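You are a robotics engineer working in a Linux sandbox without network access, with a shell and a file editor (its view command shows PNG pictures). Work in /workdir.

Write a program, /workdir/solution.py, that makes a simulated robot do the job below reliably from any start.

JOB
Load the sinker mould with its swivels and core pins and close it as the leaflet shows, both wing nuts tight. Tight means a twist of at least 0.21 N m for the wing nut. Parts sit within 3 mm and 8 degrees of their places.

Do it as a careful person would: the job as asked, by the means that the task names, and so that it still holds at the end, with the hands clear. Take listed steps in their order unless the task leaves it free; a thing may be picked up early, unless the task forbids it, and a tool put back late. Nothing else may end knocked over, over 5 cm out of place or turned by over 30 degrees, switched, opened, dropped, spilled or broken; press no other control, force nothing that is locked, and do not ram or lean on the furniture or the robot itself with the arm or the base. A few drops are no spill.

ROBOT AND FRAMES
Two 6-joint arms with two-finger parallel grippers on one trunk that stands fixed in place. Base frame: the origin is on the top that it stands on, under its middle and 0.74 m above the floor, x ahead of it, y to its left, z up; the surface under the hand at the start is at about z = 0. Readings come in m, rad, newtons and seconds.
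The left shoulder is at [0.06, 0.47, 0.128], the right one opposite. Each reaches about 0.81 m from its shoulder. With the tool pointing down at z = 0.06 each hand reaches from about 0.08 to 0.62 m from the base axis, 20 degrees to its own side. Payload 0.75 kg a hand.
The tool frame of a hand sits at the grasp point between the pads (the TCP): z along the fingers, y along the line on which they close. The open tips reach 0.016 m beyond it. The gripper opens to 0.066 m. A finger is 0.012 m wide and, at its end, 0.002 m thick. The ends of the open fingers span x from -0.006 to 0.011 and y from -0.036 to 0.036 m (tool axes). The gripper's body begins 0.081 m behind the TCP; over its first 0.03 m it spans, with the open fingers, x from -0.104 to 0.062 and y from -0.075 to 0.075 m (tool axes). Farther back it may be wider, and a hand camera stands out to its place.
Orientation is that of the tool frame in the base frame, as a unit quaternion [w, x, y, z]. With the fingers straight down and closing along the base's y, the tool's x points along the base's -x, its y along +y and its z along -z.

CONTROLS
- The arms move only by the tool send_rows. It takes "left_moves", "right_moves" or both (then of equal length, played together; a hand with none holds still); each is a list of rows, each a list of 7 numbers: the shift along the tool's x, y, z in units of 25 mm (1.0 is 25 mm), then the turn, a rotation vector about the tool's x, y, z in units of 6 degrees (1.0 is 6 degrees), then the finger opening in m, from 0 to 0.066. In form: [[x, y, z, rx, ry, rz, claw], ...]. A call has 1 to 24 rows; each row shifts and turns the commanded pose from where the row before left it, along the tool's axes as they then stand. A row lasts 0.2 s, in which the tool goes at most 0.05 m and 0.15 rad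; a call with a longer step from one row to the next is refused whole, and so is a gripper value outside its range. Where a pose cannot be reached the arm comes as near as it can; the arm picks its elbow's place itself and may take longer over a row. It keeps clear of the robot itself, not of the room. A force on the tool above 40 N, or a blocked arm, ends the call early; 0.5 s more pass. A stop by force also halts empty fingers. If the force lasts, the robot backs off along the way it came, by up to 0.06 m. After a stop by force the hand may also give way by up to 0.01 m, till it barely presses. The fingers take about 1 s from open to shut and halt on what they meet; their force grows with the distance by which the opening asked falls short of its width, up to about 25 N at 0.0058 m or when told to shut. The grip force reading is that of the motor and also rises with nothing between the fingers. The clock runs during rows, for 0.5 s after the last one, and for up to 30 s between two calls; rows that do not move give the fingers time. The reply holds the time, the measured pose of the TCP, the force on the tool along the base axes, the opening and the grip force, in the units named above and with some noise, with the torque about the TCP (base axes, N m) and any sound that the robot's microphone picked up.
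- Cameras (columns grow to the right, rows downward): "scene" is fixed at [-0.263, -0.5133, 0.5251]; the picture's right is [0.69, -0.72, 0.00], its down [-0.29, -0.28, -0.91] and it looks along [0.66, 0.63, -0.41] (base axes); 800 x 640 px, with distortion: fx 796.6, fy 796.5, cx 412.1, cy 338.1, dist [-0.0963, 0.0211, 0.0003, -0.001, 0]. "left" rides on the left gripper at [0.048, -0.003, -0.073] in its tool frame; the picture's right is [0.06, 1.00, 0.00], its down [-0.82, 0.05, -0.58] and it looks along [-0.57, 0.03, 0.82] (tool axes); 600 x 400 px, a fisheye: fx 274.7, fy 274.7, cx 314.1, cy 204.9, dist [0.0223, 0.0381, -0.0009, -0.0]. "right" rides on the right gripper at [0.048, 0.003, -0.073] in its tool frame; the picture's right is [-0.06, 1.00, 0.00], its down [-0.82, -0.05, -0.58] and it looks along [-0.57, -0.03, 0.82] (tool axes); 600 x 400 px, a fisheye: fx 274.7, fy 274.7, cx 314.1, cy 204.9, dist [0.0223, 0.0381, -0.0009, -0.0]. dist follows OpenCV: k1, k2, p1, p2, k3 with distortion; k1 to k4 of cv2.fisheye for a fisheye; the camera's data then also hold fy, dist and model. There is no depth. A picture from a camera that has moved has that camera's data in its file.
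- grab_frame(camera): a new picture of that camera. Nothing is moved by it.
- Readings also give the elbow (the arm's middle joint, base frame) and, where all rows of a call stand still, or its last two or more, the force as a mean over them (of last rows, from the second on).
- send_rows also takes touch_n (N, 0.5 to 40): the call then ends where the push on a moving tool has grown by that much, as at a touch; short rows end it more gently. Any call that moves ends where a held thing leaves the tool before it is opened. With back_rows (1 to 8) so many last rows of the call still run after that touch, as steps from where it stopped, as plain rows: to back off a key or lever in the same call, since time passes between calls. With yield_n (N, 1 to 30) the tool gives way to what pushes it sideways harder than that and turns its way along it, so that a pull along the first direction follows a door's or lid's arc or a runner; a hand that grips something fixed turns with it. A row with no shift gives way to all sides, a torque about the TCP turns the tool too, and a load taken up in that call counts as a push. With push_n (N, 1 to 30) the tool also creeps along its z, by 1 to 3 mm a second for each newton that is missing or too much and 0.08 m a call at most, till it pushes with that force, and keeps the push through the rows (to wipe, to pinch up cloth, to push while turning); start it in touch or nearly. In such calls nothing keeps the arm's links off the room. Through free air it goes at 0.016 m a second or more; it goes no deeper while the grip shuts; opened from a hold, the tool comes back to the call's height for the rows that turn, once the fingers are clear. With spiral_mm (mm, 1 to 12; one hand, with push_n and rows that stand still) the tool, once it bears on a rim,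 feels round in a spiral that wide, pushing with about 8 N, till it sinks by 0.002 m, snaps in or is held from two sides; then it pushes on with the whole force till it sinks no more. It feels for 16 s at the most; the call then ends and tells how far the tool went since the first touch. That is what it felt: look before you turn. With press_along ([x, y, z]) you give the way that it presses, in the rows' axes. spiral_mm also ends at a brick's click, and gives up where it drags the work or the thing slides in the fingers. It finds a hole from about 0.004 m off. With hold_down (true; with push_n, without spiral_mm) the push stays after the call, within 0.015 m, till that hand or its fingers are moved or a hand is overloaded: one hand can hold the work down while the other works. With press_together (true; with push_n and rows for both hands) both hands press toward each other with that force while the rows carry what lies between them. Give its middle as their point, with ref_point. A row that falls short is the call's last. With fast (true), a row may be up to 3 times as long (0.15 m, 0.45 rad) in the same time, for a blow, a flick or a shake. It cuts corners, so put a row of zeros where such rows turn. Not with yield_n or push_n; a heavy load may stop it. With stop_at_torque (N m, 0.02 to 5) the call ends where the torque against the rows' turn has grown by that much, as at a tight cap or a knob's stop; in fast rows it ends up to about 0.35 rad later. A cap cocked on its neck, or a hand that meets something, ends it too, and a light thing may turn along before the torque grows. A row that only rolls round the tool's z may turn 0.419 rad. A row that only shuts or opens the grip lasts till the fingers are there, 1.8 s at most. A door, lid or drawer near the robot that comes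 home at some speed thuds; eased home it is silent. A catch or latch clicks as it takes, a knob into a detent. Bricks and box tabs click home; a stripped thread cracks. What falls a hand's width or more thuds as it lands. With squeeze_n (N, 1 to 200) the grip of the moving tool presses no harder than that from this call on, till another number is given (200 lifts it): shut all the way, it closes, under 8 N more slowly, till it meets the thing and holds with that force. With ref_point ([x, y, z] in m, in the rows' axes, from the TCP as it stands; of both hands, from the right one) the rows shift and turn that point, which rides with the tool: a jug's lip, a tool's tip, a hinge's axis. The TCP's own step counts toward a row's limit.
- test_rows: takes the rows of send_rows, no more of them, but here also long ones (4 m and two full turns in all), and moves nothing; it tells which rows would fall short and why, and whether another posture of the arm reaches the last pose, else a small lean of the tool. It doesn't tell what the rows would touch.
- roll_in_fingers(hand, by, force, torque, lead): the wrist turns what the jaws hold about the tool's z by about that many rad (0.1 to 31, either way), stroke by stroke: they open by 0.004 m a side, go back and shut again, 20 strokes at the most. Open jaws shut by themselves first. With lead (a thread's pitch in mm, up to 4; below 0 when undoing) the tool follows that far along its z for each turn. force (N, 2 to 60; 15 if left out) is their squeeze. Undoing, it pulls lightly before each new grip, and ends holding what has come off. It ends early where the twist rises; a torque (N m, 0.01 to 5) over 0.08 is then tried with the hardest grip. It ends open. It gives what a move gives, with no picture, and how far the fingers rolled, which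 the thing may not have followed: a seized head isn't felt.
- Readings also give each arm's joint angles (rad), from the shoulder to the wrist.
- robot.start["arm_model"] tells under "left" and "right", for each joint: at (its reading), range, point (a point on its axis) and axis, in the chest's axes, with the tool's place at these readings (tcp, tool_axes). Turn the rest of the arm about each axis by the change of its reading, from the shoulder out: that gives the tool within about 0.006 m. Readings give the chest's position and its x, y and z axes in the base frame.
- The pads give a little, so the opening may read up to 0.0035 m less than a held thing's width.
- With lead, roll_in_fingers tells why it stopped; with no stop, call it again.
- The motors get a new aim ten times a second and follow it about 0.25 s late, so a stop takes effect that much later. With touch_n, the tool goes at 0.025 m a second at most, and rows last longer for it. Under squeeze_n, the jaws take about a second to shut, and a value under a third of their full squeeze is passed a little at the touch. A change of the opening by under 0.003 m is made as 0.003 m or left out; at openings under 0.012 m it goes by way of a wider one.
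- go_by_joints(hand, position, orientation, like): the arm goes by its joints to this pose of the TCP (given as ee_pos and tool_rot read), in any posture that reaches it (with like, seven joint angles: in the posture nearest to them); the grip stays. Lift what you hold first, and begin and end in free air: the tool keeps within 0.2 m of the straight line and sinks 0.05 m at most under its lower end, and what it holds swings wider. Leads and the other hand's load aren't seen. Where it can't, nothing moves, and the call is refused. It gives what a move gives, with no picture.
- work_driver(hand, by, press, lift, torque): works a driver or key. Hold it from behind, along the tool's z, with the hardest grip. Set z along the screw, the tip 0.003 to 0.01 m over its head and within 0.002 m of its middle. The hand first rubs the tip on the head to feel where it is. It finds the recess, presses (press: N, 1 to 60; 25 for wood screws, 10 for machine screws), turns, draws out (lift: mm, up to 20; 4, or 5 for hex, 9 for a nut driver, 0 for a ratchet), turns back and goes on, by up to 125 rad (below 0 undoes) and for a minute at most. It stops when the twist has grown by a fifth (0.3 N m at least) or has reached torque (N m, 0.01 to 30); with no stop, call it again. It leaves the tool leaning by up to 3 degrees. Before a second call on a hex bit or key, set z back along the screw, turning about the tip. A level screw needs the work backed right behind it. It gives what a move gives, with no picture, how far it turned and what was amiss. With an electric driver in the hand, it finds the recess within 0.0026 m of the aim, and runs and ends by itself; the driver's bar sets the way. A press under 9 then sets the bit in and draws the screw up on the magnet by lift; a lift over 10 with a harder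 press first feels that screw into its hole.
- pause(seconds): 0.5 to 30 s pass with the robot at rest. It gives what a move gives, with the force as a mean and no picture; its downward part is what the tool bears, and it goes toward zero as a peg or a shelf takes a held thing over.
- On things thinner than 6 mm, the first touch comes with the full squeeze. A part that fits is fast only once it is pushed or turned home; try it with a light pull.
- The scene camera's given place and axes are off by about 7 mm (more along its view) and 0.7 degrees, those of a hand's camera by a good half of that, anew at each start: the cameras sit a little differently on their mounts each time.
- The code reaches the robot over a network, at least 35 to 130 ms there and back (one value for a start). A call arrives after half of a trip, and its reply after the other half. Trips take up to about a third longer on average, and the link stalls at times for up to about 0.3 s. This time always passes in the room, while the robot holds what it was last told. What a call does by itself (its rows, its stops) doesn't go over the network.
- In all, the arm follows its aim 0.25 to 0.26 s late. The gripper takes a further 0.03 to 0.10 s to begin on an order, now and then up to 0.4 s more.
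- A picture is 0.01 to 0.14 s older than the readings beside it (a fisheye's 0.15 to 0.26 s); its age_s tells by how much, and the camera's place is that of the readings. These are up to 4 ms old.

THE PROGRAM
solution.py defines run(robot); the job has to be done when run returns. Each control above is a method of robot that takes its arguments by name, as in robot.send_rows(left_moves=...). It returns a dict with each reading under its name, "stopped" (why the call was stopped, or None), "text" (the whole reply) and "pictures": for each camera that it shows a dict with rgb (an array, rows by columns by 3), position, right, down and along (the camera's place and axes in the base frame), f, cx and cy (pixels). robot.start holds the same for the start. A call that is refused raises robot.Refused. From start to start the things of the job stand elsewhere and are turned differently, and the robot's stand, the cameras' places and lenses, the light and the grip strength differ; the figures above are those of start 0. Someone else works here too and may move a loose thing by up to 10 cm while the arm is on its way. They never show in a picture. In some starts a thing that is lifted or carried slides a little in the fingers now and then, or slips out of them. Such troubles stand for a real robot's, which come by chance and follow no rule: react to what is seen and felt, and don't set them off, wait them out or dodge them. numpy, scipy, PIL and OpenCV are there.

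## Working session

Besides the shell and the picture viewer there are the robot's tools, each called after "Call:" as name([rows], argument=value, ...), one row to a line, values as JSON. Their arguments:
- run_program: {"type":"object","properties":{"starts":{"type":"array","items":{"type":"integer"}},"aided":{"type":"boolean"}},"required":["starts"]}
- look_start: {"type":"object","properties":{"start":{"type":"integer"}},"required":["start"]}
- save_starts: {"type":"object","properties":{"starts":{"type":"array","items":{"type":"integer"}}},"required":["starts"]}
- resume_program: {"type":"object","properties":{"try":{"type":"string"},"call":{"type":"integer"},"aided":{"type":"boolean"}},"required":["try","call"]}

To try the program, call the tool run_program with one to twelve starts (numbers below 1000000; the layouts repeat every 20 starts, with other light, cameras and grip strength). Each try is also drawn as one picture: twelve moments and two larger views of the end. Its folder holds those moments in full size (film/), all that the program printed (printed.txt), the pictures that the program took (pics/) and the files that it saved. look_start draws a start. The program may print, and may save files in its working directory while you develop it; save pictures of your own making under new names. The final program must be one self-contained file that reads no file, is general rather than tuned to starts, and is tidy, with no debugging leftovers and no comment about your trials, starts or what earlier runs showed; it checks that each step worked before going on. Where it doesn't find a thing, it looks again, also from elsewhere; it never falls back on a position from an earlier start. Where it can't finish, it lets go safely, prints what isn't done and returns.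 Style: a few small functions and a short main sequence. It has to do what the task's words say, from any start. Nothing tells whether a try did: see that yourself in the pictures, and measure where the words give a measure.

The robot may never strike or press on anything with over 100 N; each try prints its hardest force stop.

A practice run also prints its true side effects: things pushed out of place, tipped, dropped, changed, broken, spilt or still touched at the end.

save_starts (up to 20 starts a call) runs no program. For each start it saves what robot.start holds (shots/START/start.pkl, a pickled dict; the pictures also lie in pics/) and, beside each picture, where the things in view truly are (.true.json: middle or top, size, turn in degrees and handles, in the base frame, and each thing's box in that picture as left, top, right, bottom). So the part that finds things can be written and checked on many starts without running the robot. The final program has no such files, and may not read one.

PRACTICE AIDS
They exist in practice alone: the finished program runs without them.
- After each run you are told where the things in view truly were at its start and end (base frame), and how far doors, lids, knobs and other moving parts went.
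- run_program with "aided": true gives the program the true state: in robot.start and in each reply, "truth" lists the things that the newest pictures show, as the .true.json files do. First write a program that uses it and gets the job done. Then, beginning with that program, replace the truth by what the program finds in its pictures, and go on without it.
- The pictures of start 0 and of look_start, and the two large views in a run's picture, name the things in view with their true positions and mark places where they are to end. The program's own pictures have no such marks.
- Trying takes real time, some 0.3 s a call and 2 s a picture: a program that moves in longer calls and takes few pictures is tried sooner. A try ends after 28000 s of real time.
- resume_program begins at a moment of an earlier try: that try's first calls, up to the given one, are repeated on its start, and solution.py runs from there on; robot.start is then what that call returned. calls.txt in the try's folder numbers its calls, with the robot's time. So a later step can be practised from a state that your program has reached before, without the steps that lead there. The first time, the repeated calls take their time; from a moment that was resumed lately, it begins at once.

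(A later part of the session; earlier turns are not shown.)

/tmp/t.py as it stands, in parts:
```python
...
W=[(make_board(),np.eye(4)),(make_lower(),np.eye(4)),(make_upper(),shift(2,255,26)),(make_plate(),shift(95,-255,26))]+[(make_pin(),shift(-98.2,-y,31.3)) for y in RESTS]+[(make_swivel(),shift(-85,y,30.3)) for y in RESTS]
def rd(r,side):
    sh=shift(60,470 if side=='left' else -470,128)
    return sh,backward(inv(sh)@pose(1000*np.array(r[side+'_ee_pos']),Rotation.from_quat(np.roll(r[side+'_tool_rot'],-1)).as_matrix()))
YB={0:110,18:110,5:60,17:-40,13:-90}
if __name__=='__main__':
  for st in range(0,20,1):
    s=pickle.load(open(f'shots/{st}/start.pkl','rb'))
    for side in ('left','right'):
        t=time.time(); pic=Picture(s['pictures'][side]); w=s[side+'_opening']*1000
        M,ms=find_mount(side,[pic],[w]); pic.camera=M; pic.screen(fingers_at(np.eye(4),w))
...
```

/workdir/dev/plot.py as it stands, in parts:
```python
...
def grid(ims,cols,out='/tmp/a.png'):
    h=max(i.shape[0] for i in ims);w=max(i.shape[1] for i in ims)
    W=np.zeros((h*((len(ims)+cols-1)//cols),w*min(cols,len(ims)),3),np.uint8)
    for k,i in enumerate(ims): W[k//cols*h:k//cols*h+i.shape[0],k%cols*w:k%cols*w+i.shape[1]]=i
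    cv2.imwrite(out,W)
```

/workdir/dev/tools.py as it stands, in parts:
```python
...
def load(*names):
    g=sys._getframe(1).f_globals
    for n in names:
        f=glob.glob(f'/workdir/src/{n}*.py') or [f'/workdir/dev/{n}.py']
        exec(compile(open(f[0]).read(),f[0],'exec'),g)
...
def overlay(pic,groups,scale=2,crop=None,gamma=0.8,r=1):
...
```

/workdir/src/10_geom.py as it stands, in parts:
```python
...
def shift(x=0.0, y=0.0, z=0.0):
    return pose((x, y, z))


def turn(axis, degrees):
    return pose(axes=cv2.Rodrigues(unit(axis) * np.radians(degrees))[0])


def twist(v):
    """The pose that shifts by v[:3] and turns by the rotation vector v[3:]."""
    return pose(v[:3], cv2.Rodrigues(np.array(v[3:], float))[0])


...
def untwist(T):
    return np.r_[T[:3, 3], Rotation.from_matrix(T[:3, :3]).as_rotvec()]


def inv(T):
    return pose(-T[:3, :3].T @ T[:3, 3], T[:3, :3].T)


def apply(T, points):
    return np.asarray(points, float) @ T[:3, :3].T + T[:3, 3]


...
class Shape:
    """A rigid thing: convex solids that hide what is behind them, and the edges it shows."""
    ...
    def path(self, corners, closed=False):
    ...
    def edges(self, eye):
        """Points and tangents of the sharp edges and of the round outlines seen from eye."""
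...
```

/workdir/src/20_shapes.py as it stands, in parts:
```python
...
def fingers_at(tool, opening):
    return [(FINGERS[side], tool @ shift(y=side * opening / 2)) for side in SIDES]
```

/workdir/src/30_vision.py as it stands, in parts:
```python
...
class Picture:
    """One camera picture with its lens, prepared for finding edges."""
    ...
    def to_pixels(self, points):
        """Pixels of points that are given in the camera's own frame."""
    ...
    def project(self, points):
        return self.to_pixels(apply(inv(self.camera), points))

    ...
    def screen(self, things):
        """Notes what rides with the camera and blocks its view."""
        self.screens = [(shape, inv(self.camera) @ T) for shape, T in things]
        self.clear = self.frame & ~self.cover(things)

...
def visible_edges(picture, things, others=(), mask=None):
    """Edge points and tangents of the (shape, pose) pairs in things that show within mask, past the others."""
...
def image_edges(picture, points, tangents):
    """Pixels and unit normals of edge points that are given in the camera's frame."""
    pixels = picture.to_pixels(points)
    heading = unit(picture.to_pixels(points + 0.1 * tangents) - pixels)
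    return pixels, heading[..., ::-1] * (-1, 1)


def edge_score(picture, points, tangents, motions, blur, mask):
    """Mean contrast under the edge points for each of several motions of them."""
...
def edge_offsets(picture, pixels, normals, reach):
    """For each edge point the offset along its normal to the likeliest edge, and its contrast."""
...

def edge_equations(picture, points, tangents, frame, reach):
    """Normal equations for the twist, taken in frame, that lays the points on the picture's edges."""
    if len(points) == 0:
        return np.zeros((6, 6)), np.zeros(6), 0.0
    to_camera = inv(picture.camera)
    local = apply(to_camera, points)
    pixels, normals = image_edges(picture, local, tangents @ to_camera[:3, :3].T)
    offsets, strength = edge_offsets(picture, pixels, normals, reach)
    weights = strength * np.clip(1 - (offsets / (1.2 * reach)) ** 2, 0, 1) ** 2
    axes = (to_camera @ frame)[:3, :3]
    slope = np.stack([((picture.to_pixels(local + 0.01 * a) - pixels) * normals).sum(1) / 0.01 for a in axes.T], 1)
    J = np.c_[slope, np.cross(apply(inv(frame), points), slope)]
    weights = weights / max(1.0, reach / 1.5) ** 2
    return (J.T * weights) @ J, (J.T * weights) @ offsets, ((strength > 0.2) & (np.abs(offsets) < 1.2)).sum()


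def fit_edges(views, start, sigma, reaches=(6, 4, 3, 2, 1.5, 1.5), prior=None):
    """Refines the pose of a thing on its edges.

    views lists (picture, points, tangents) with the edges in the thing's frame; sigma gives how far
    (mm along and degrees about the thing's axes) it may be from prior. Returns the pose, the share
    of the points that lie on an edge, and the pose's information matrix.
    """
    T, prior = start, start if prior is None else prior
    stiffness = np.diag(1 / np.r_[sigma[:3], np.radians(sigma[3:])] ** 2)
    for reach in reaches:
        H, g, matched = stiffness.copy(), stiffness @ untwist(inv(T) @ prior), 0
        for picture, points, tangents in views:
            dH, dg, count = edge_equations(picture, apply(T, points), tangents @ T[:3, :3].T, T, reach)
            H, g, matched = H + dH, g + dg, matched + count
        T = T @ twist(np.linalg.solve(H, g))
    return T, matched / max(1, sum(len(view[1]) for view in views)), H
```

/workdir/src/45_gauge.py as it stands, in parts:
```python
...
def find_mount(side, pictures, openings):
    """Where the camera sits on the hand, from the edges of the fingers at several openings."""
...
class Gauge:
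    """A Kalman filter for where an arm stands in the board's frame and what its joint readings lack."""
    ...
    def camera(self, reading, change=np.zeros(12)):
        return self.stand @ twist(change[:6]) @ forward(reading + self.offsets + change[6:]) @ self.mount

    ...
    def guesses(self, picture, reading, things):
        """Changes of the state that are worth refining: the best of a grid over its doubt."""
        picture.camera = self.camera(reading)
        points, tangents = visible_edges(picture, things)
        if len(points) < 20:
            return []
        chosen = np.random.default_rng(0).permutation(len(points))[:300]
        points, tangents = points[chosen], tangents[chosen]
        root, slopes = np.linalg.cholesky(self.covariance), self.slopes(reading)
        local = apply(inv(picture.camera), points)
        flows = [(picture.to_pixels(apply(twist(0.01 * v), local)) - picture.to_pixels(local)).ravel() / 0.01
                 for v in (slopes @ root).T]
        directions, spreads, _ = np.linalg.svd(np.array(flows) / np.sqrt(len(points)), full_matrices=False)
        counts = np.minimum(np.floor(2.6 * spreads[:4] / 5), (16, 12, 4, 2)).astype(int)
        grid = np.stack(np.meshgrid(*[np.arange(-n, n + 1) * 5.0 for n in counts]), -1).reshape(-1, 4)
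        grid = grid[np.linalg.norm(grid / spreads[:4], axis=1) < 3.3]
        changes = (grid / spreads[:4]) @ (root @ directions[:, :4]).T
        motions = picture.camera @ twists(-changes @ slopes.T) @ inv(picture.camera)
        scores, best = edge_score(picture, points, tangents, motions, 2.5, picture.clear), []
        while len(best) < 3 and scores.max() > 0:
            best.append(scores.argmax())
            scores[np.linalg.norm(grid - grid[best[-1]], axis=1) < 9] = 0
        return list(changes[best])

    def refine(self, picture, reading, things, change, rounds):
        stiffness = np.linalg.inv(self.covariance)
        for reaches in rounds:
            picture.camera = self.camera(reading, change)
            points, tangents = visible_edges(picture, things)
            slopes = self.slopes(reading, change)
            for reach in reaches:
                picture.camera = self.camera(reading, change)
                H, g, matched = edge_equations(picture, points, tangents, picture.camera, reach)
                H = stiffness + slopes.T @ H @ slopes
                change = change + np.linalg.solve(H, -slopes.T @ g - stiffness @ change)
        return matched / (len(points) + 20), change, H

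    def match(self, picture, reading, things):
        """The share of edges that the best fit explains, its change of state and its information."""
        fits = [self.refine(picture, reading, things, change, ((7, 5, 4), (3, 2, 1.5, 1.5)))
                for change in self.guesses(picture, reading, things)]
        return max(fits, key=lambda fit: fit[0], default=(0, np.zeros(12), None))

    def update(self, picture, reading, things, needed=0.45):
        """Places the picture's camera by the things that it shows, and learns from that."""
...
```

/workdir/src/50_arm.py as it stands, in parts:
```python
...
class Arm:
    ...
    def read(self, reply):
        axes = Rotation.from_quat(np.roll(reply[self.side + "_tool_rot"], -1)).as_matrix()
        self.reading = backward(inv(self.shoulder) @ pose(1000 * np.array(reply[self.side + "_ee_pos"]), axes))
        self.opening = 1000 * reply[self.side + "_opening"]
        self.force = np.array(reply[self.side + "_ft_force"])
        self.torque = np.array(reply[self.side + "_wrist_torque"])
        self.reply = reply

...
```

```bash
cd /workdir && python3 - <<'E'
p='/workdir/src/30_vision.py'; s=open(p).read()
a=s.index("def edge_equations")
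s=s[:a]+'''def edge_equations(picture, points, tangents, frame, reach):
    """Normal equations for the twist, taken in frame, that lays the points on the picture's edges.

    Also gives the share of the points that lie on an edge, in the direction where it is least.
    """
    if len(points) == 0:
        return np.zeros((6, 6)), np.zeros(6), 0.0
    to_camera = inv(picture.camera)
    local = apply(to_camera, points)
    pixels, normals = image_edges(picture, local, tangents @ to_camera[:3, :3].T)
    offsets, strength = edge_offsets(picture, pixels, normals, reach)
    weights = strength * np.clip(1 - (offsets / (1.2 * reach)) ** 2, 0, 1) ** 2 / max(1.0, reach / 1.5) ** 2
    axes = (to_camera @ frame)[:3, :3]
    slope = np.stack([((picture.to_pixels(local + 0.01 * a) - pixels) * normals).sum(1) / 0.01 for a in axes.T], 1)
    J = np.c_[slope, np.cross(apply(inv(frame), points), slope)]
    matched = normals[(strength > 0.2) & (np.abs(offsets) < 1.2)]
    shares = np.linalg.eigvals(np.linalg.solve(normals.T @ normals + np.eye(2), matched.T @ matched)).real
    return (J.T * weights) @ J, (J.T * weights) @ offsets, shares.min()


def fit_edges(views, start, sigma, reaches=(6, 4, 3, 2, 1.5, 1.5), prior=None):
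    """Refines the pose of a thing on its edges.

    views lists (picture, points, tangents) with the edges in the thing's frame; sigma gives how far
    (mm along and degrees about the thing's axes) it may be from prior. Returns the pose, the share
    of the points that lie on an edge, and the pose's information matrix.
    """
    T, prior = start, start if prior is None else prior
    stiffness = np.diag(1 / np.r_[sigma[:3], np.radians(sigma[3:])] ** 2)
    for reach in reaches:
        H, g, matched = stiffness.copy(), stiffness @ untwist(inv(T) @ prior), 0
        for picture, points, tangents in views:
            dH, dg, share = edge_equations(picture, apply(T, points), tangents @ T[:3, :3].T, T, reach)
            H, g, matched = H + dH, g + dg, matched + share * len(points)
        T = T @ twist(np.linalg.solve(H, g))
    return T, matched / max(1, sum(len(view[1]) for view in views)), H
'''
open(p,'w').write(s)
p='/workdir/src/45_gauge.py'; s=open(p).read()
s=s.replace("H, g, matched = edge_eq","H, g, share = edge_eq").replace("return matched / (len(points) + 20), change, H","return share, change, H")
s=s.replace("((7, 5, 4), (3, 2, 1.5, 1.5))","((8, 6, 5, 4), (4, 3, 3, 2, 2, 1.5, 1.5))").replace("(16, 12, 4, 2)","(50, 12, 4, 2)")
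open(p,'w').write(s)
E
cat > /tmp/t2.py <<'E'
exec(open('/tmp/t.py').read().replace("__name__=='__main__'","0"))
for st in range(0,20,1):
    s=pickle.load(open(f'shots/{st}/start.pkl','rb')); print(st,YB.get(st,10),end=' ')
    for side in ('left','right'):
        t=time.time(); pic=Picture(s['pictures'][side]); w=s[side+'_opening']*1000
        M,ms=find_mount(side,[pic],[w]); pic.camera=M; pic.screen(fingers_at(np.eye(4),w))
        sh,q=rd(s,side); out=[]
        for y in (-60,10,80):
            g=Gauge(shift(-360,-y)@sh,M); g.covariance[1,1]=30**2; share=g.update(pic,q,W,0); out.append((share,470*(1 if side=='left' else -1)-g.stand[1,3],y))
        out.sort(reverse=True)
        print('| %.2f'%ms,' '.join('%.2f@%d'%o[:2] for o in out[:5]),'%.1fs'%(time.time()-t),end=' ')
    print()
E
python3 /tmp/t2.py
```

```text
0 110 | 0.97 0.82@102 0.38@73 0.21@-13 2.6s | 0.94 0.74@112 0.47@104 0.24@33 2.5s 
1 10 | 0.95 0.79@8 0.79@10 0.49@-10 3.7s | 0.90 0.82@15 0.82@20 0.81@16 2.7s 
2 10 | 0.98 0.79@-2 0.78@0 0.60@11 3.4s | 0.97 0.85@4 0.84@7 0.82@13 2.6s 
3 10 | 0.95 0.82@8 0.81@6 0.80@4 3.6s | 0.98 0.84@10 0.84@7 0.83@13 2.8s 
4 10 | 0.98 0.79@3 0.78@6 0.55@21 3.5s | 0.98 0.81@11 0.80@18 0.80@14 2.8s 
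5 60 | 0.98 0.78@63 0.78@61 0.33@34 2.9s | 0.90 0.81@53 0.81@55 0.33@0 4.0s 
6 10 | 0.95 0.83@11 0.83@8 0.82@13 3.6s | 0.96 0.79@13 0.78@10 0.53@19 2.6s 
7 10 | 0.93 0.83@4 0.81@6 0.80@9 3.8s | 0.97 0.83@4 0.83@6 0.68@14 3.7s 
8 10 | 0.96 0.81@7 0.80@9 0.80@5 3.4s | 0.96 0.82@6 0.81@9 0.80@12 3.2s 
9 10 | 0.98 0.77@5 0.77@11 0.77@8 3.4s | 0.93 0.83@11 0.82@9 0.69@22 2.9s 
10 10 | 0.96 0.79@14 0.78@9 0.78@11 3.6s | 0.98 0.83@15 0.83@20 0.82@17 3.2s 
11 10 | 0.97 0.81@16 0.80@13 0.80@11 3.2s | 0.94 0.80@8 0.80@12 0.80@10 3.0s 
12 10 | 0.96 0.81@12 0.81@15 0.48@-2 3.6s | 0.98 0.79@11 0.79@9 0.52@13 3.8s 
13 -90 | 0.91 0.79@-90 0.56@-82 0.24@7 2.8s | 0.97 0.80@-95 0.57@-75 0.29@45 2.0s 
14 10 | 0.94 0.76@10 0.76@8 0.76@5 4.1s | 0.97 0.86@11 0.58@27 0.58@-11 2.9s 
15 10 | 0.96 0.78@10 0.78@12 0.60@1 3.6s | 0.94 0.81@15 0.80@17 0.79@13 3.2s 
16 10 | 0.95 0.78@16 0.77@13 0.48@0 3.5s | 0.97 0.83@16 0.82@19 0.82@14 2.4s 
17 -40 | 0.96 0.82@-45 0.73@-42 0.31@27 2.6s | 0.93 0.79@-47 0.79@-45 0.46@-12 2.6s 
18 110 | 0.93 0.64@108 0.64@104 0.21@-50 2.3s | 0.96 0.79@111 0.78@113 0.19@-1 2.6s 
19 10 | 0.97 0.77@2 0.76@5 0.75@7 2.7s | 0.96 0.80@8 0.79@2 0.79@5 3.0s 
```

```bash
cd /workdir && cat > /tmp/t2.py <<'E'
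exec(open('/tmp/t.py').read().replace("__name__=='__main__'","0"))
ims=[]
for st in (0,1,2,4,5,6,9,11,13,17,18,19):
    s=pickle.load(open(f'shots/{st}/start.pkl','rb')); pic=Picture(s['pictures']['scene']); pic.camera=shift(-360,-YB.get(st,10))@pic.camera
    L=Shape().path([(155,-240,10),(155,180,10),(320,180,270),(320,-240,270)],closed=True).path([(-150,-380,18),(150,-380,18),(150,380,18),(-150,380,18)],closed=True)
    u=pic.project(np.array((230,-30,100.))); k=pic.focal[0]*330/np.linalg.norm(pic.camera[:3,3]-(230,-30,100))
    ims.append(cv2.resize(overlay(pic,[L.points],190/k,(u[0]-k,u[1]-k*.7,u[0]+k,u[1]+k*.7)),None,fx=1,fy=1))
grid(ims,4)
E
python3 /tmp/t2.py
```

```text
(no output)
```

View /tmp/a.png

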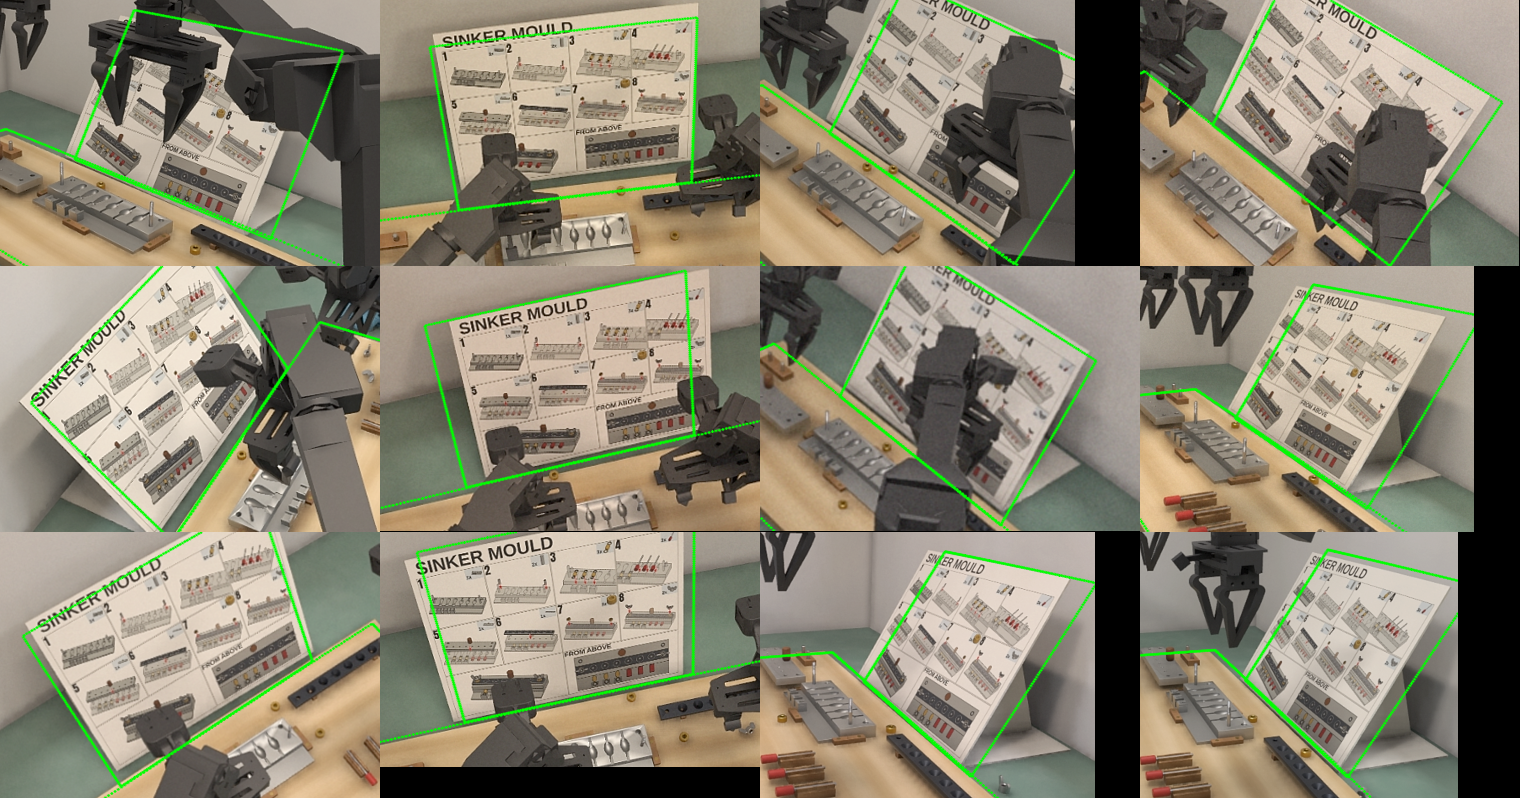

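```bash
cd /workdir && cat > /tmp/t2.py <<'E'
exec(open('/tmp/t.py').read().replace("__name__=='__main__'","0"))
ims=[]
def leaf(w=210,h=297,a=26.):
    top=(h*np.sin(np.radians(a)),h*np.cos(np.radians(a)))
    return Shape().path([(0,-w,1),(0,w,1),(top[0],w,top[1]),(top[0],-w,top[1])],closed=True)
for st in (0,1,2,3,4,5,6,9,11,13,17,18,19,16,15,14):
    s=pickle.load(open(f'shots/{st}/start.pkl','rb')); pic=Picture(s['pictures']['scene']); pic.camera=shift(-360,-YB.get(st,10))@pic.camera
    P,T=visible_edges(pic,W); C=pic.camera; r=np.radians(np.arange(-2,2.1,.2))
    M=np.array([C@twist((0,0,0,a,b,0))@inv(C) for a in r for b in r]); m=M[edge_score(pic,P,T,M,2,pic.clear).argmax()]
    F,sh,_=fit_edges([(pic,P,T)],m,(15,15,15,1,1,1)); pic.camera=inv(F)@C
    best=(0,)
    for a in (20,23,26,29,32):
        L=leaf(a=a); P,T=visible_edges(pic,[(L,shift(175,-20))],W[:1]); P=P-(175,-20,0)
        M=np.array([shift(x,y)@turn(Z,t) for x in range(140,220,3) for y in range(-90,60,3) for t in range(-6,7,2)]); sc=edge_score(pic,P[::3],T[::3],M,1.5,pic.clear)
        F,share,_=fit_edges([(pic,P,T)],M[sc.argmax()],(10,10,.1,.01,3,3))
        if sc.max()>best[0]: best=(sc.max(),a,F,L,share)
    _,a,F,L,share=best; v=untwist(F); print(st,'%.2f %.2f'%(sh,share),a+np.degrees(v[4]).round(1),v[:2],np.degrees(v[5]).round(1))
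    u=pic.project(np.array((230,-30,120.))); k=pic.focal[0]*330/np.linalg.norm(pic.camera[:3,3]-(230,-30,100))
    ims.append(overlay(pic,[apply(F,L.points[::3])],170/k,(u[0]-k,u[1]-k*.7,u[0]+k,u[1]+k*.7)))
grid(ims,4)
E
python3 /tmp/t2.py
```

```text
0 0.82 0.22 30.9 [177.68  30.27] -0.5
1 0.65 0.53 32.5 [177.15 -36.64] 0.7
2 0.75 0.64 29.8 [172.7    4.43] -0.0
3 0.62 0.82 32.9 [174.59 -14.63] -1.7
4 0.73 0.47 31.2 [182.44 -11.7 ] 0.6
5 0.59 0.69 29.7 [180.63 -31.31] -0.8
6 0.62 0.70 32.6 [182.05 -66.2 ] -0.1
9 0.58 0.43 30.3 [170.88   2.03] 0.6
11 0.75 0.55 29.4 [172.01  28.14] 0.2
13 0.59 0.85 33.4 [174.1  -37.99] -1.5
17 0.59 0.77 28.9 [170.92   0.69] -0.2
18 0.75 0.54 29.3 [167.5   -2.01] 0.1
19 0.74 0.52 29.2 [165.83 -11.36] 0.3
16 0.75 0.56 29.5 [172.85  18.26] 0.3
15 0.62 0.86 28.1 [174.96  17.77] 0.3
14 0.61 0.75 31.7 [158.06 -50.43] -0.2
```

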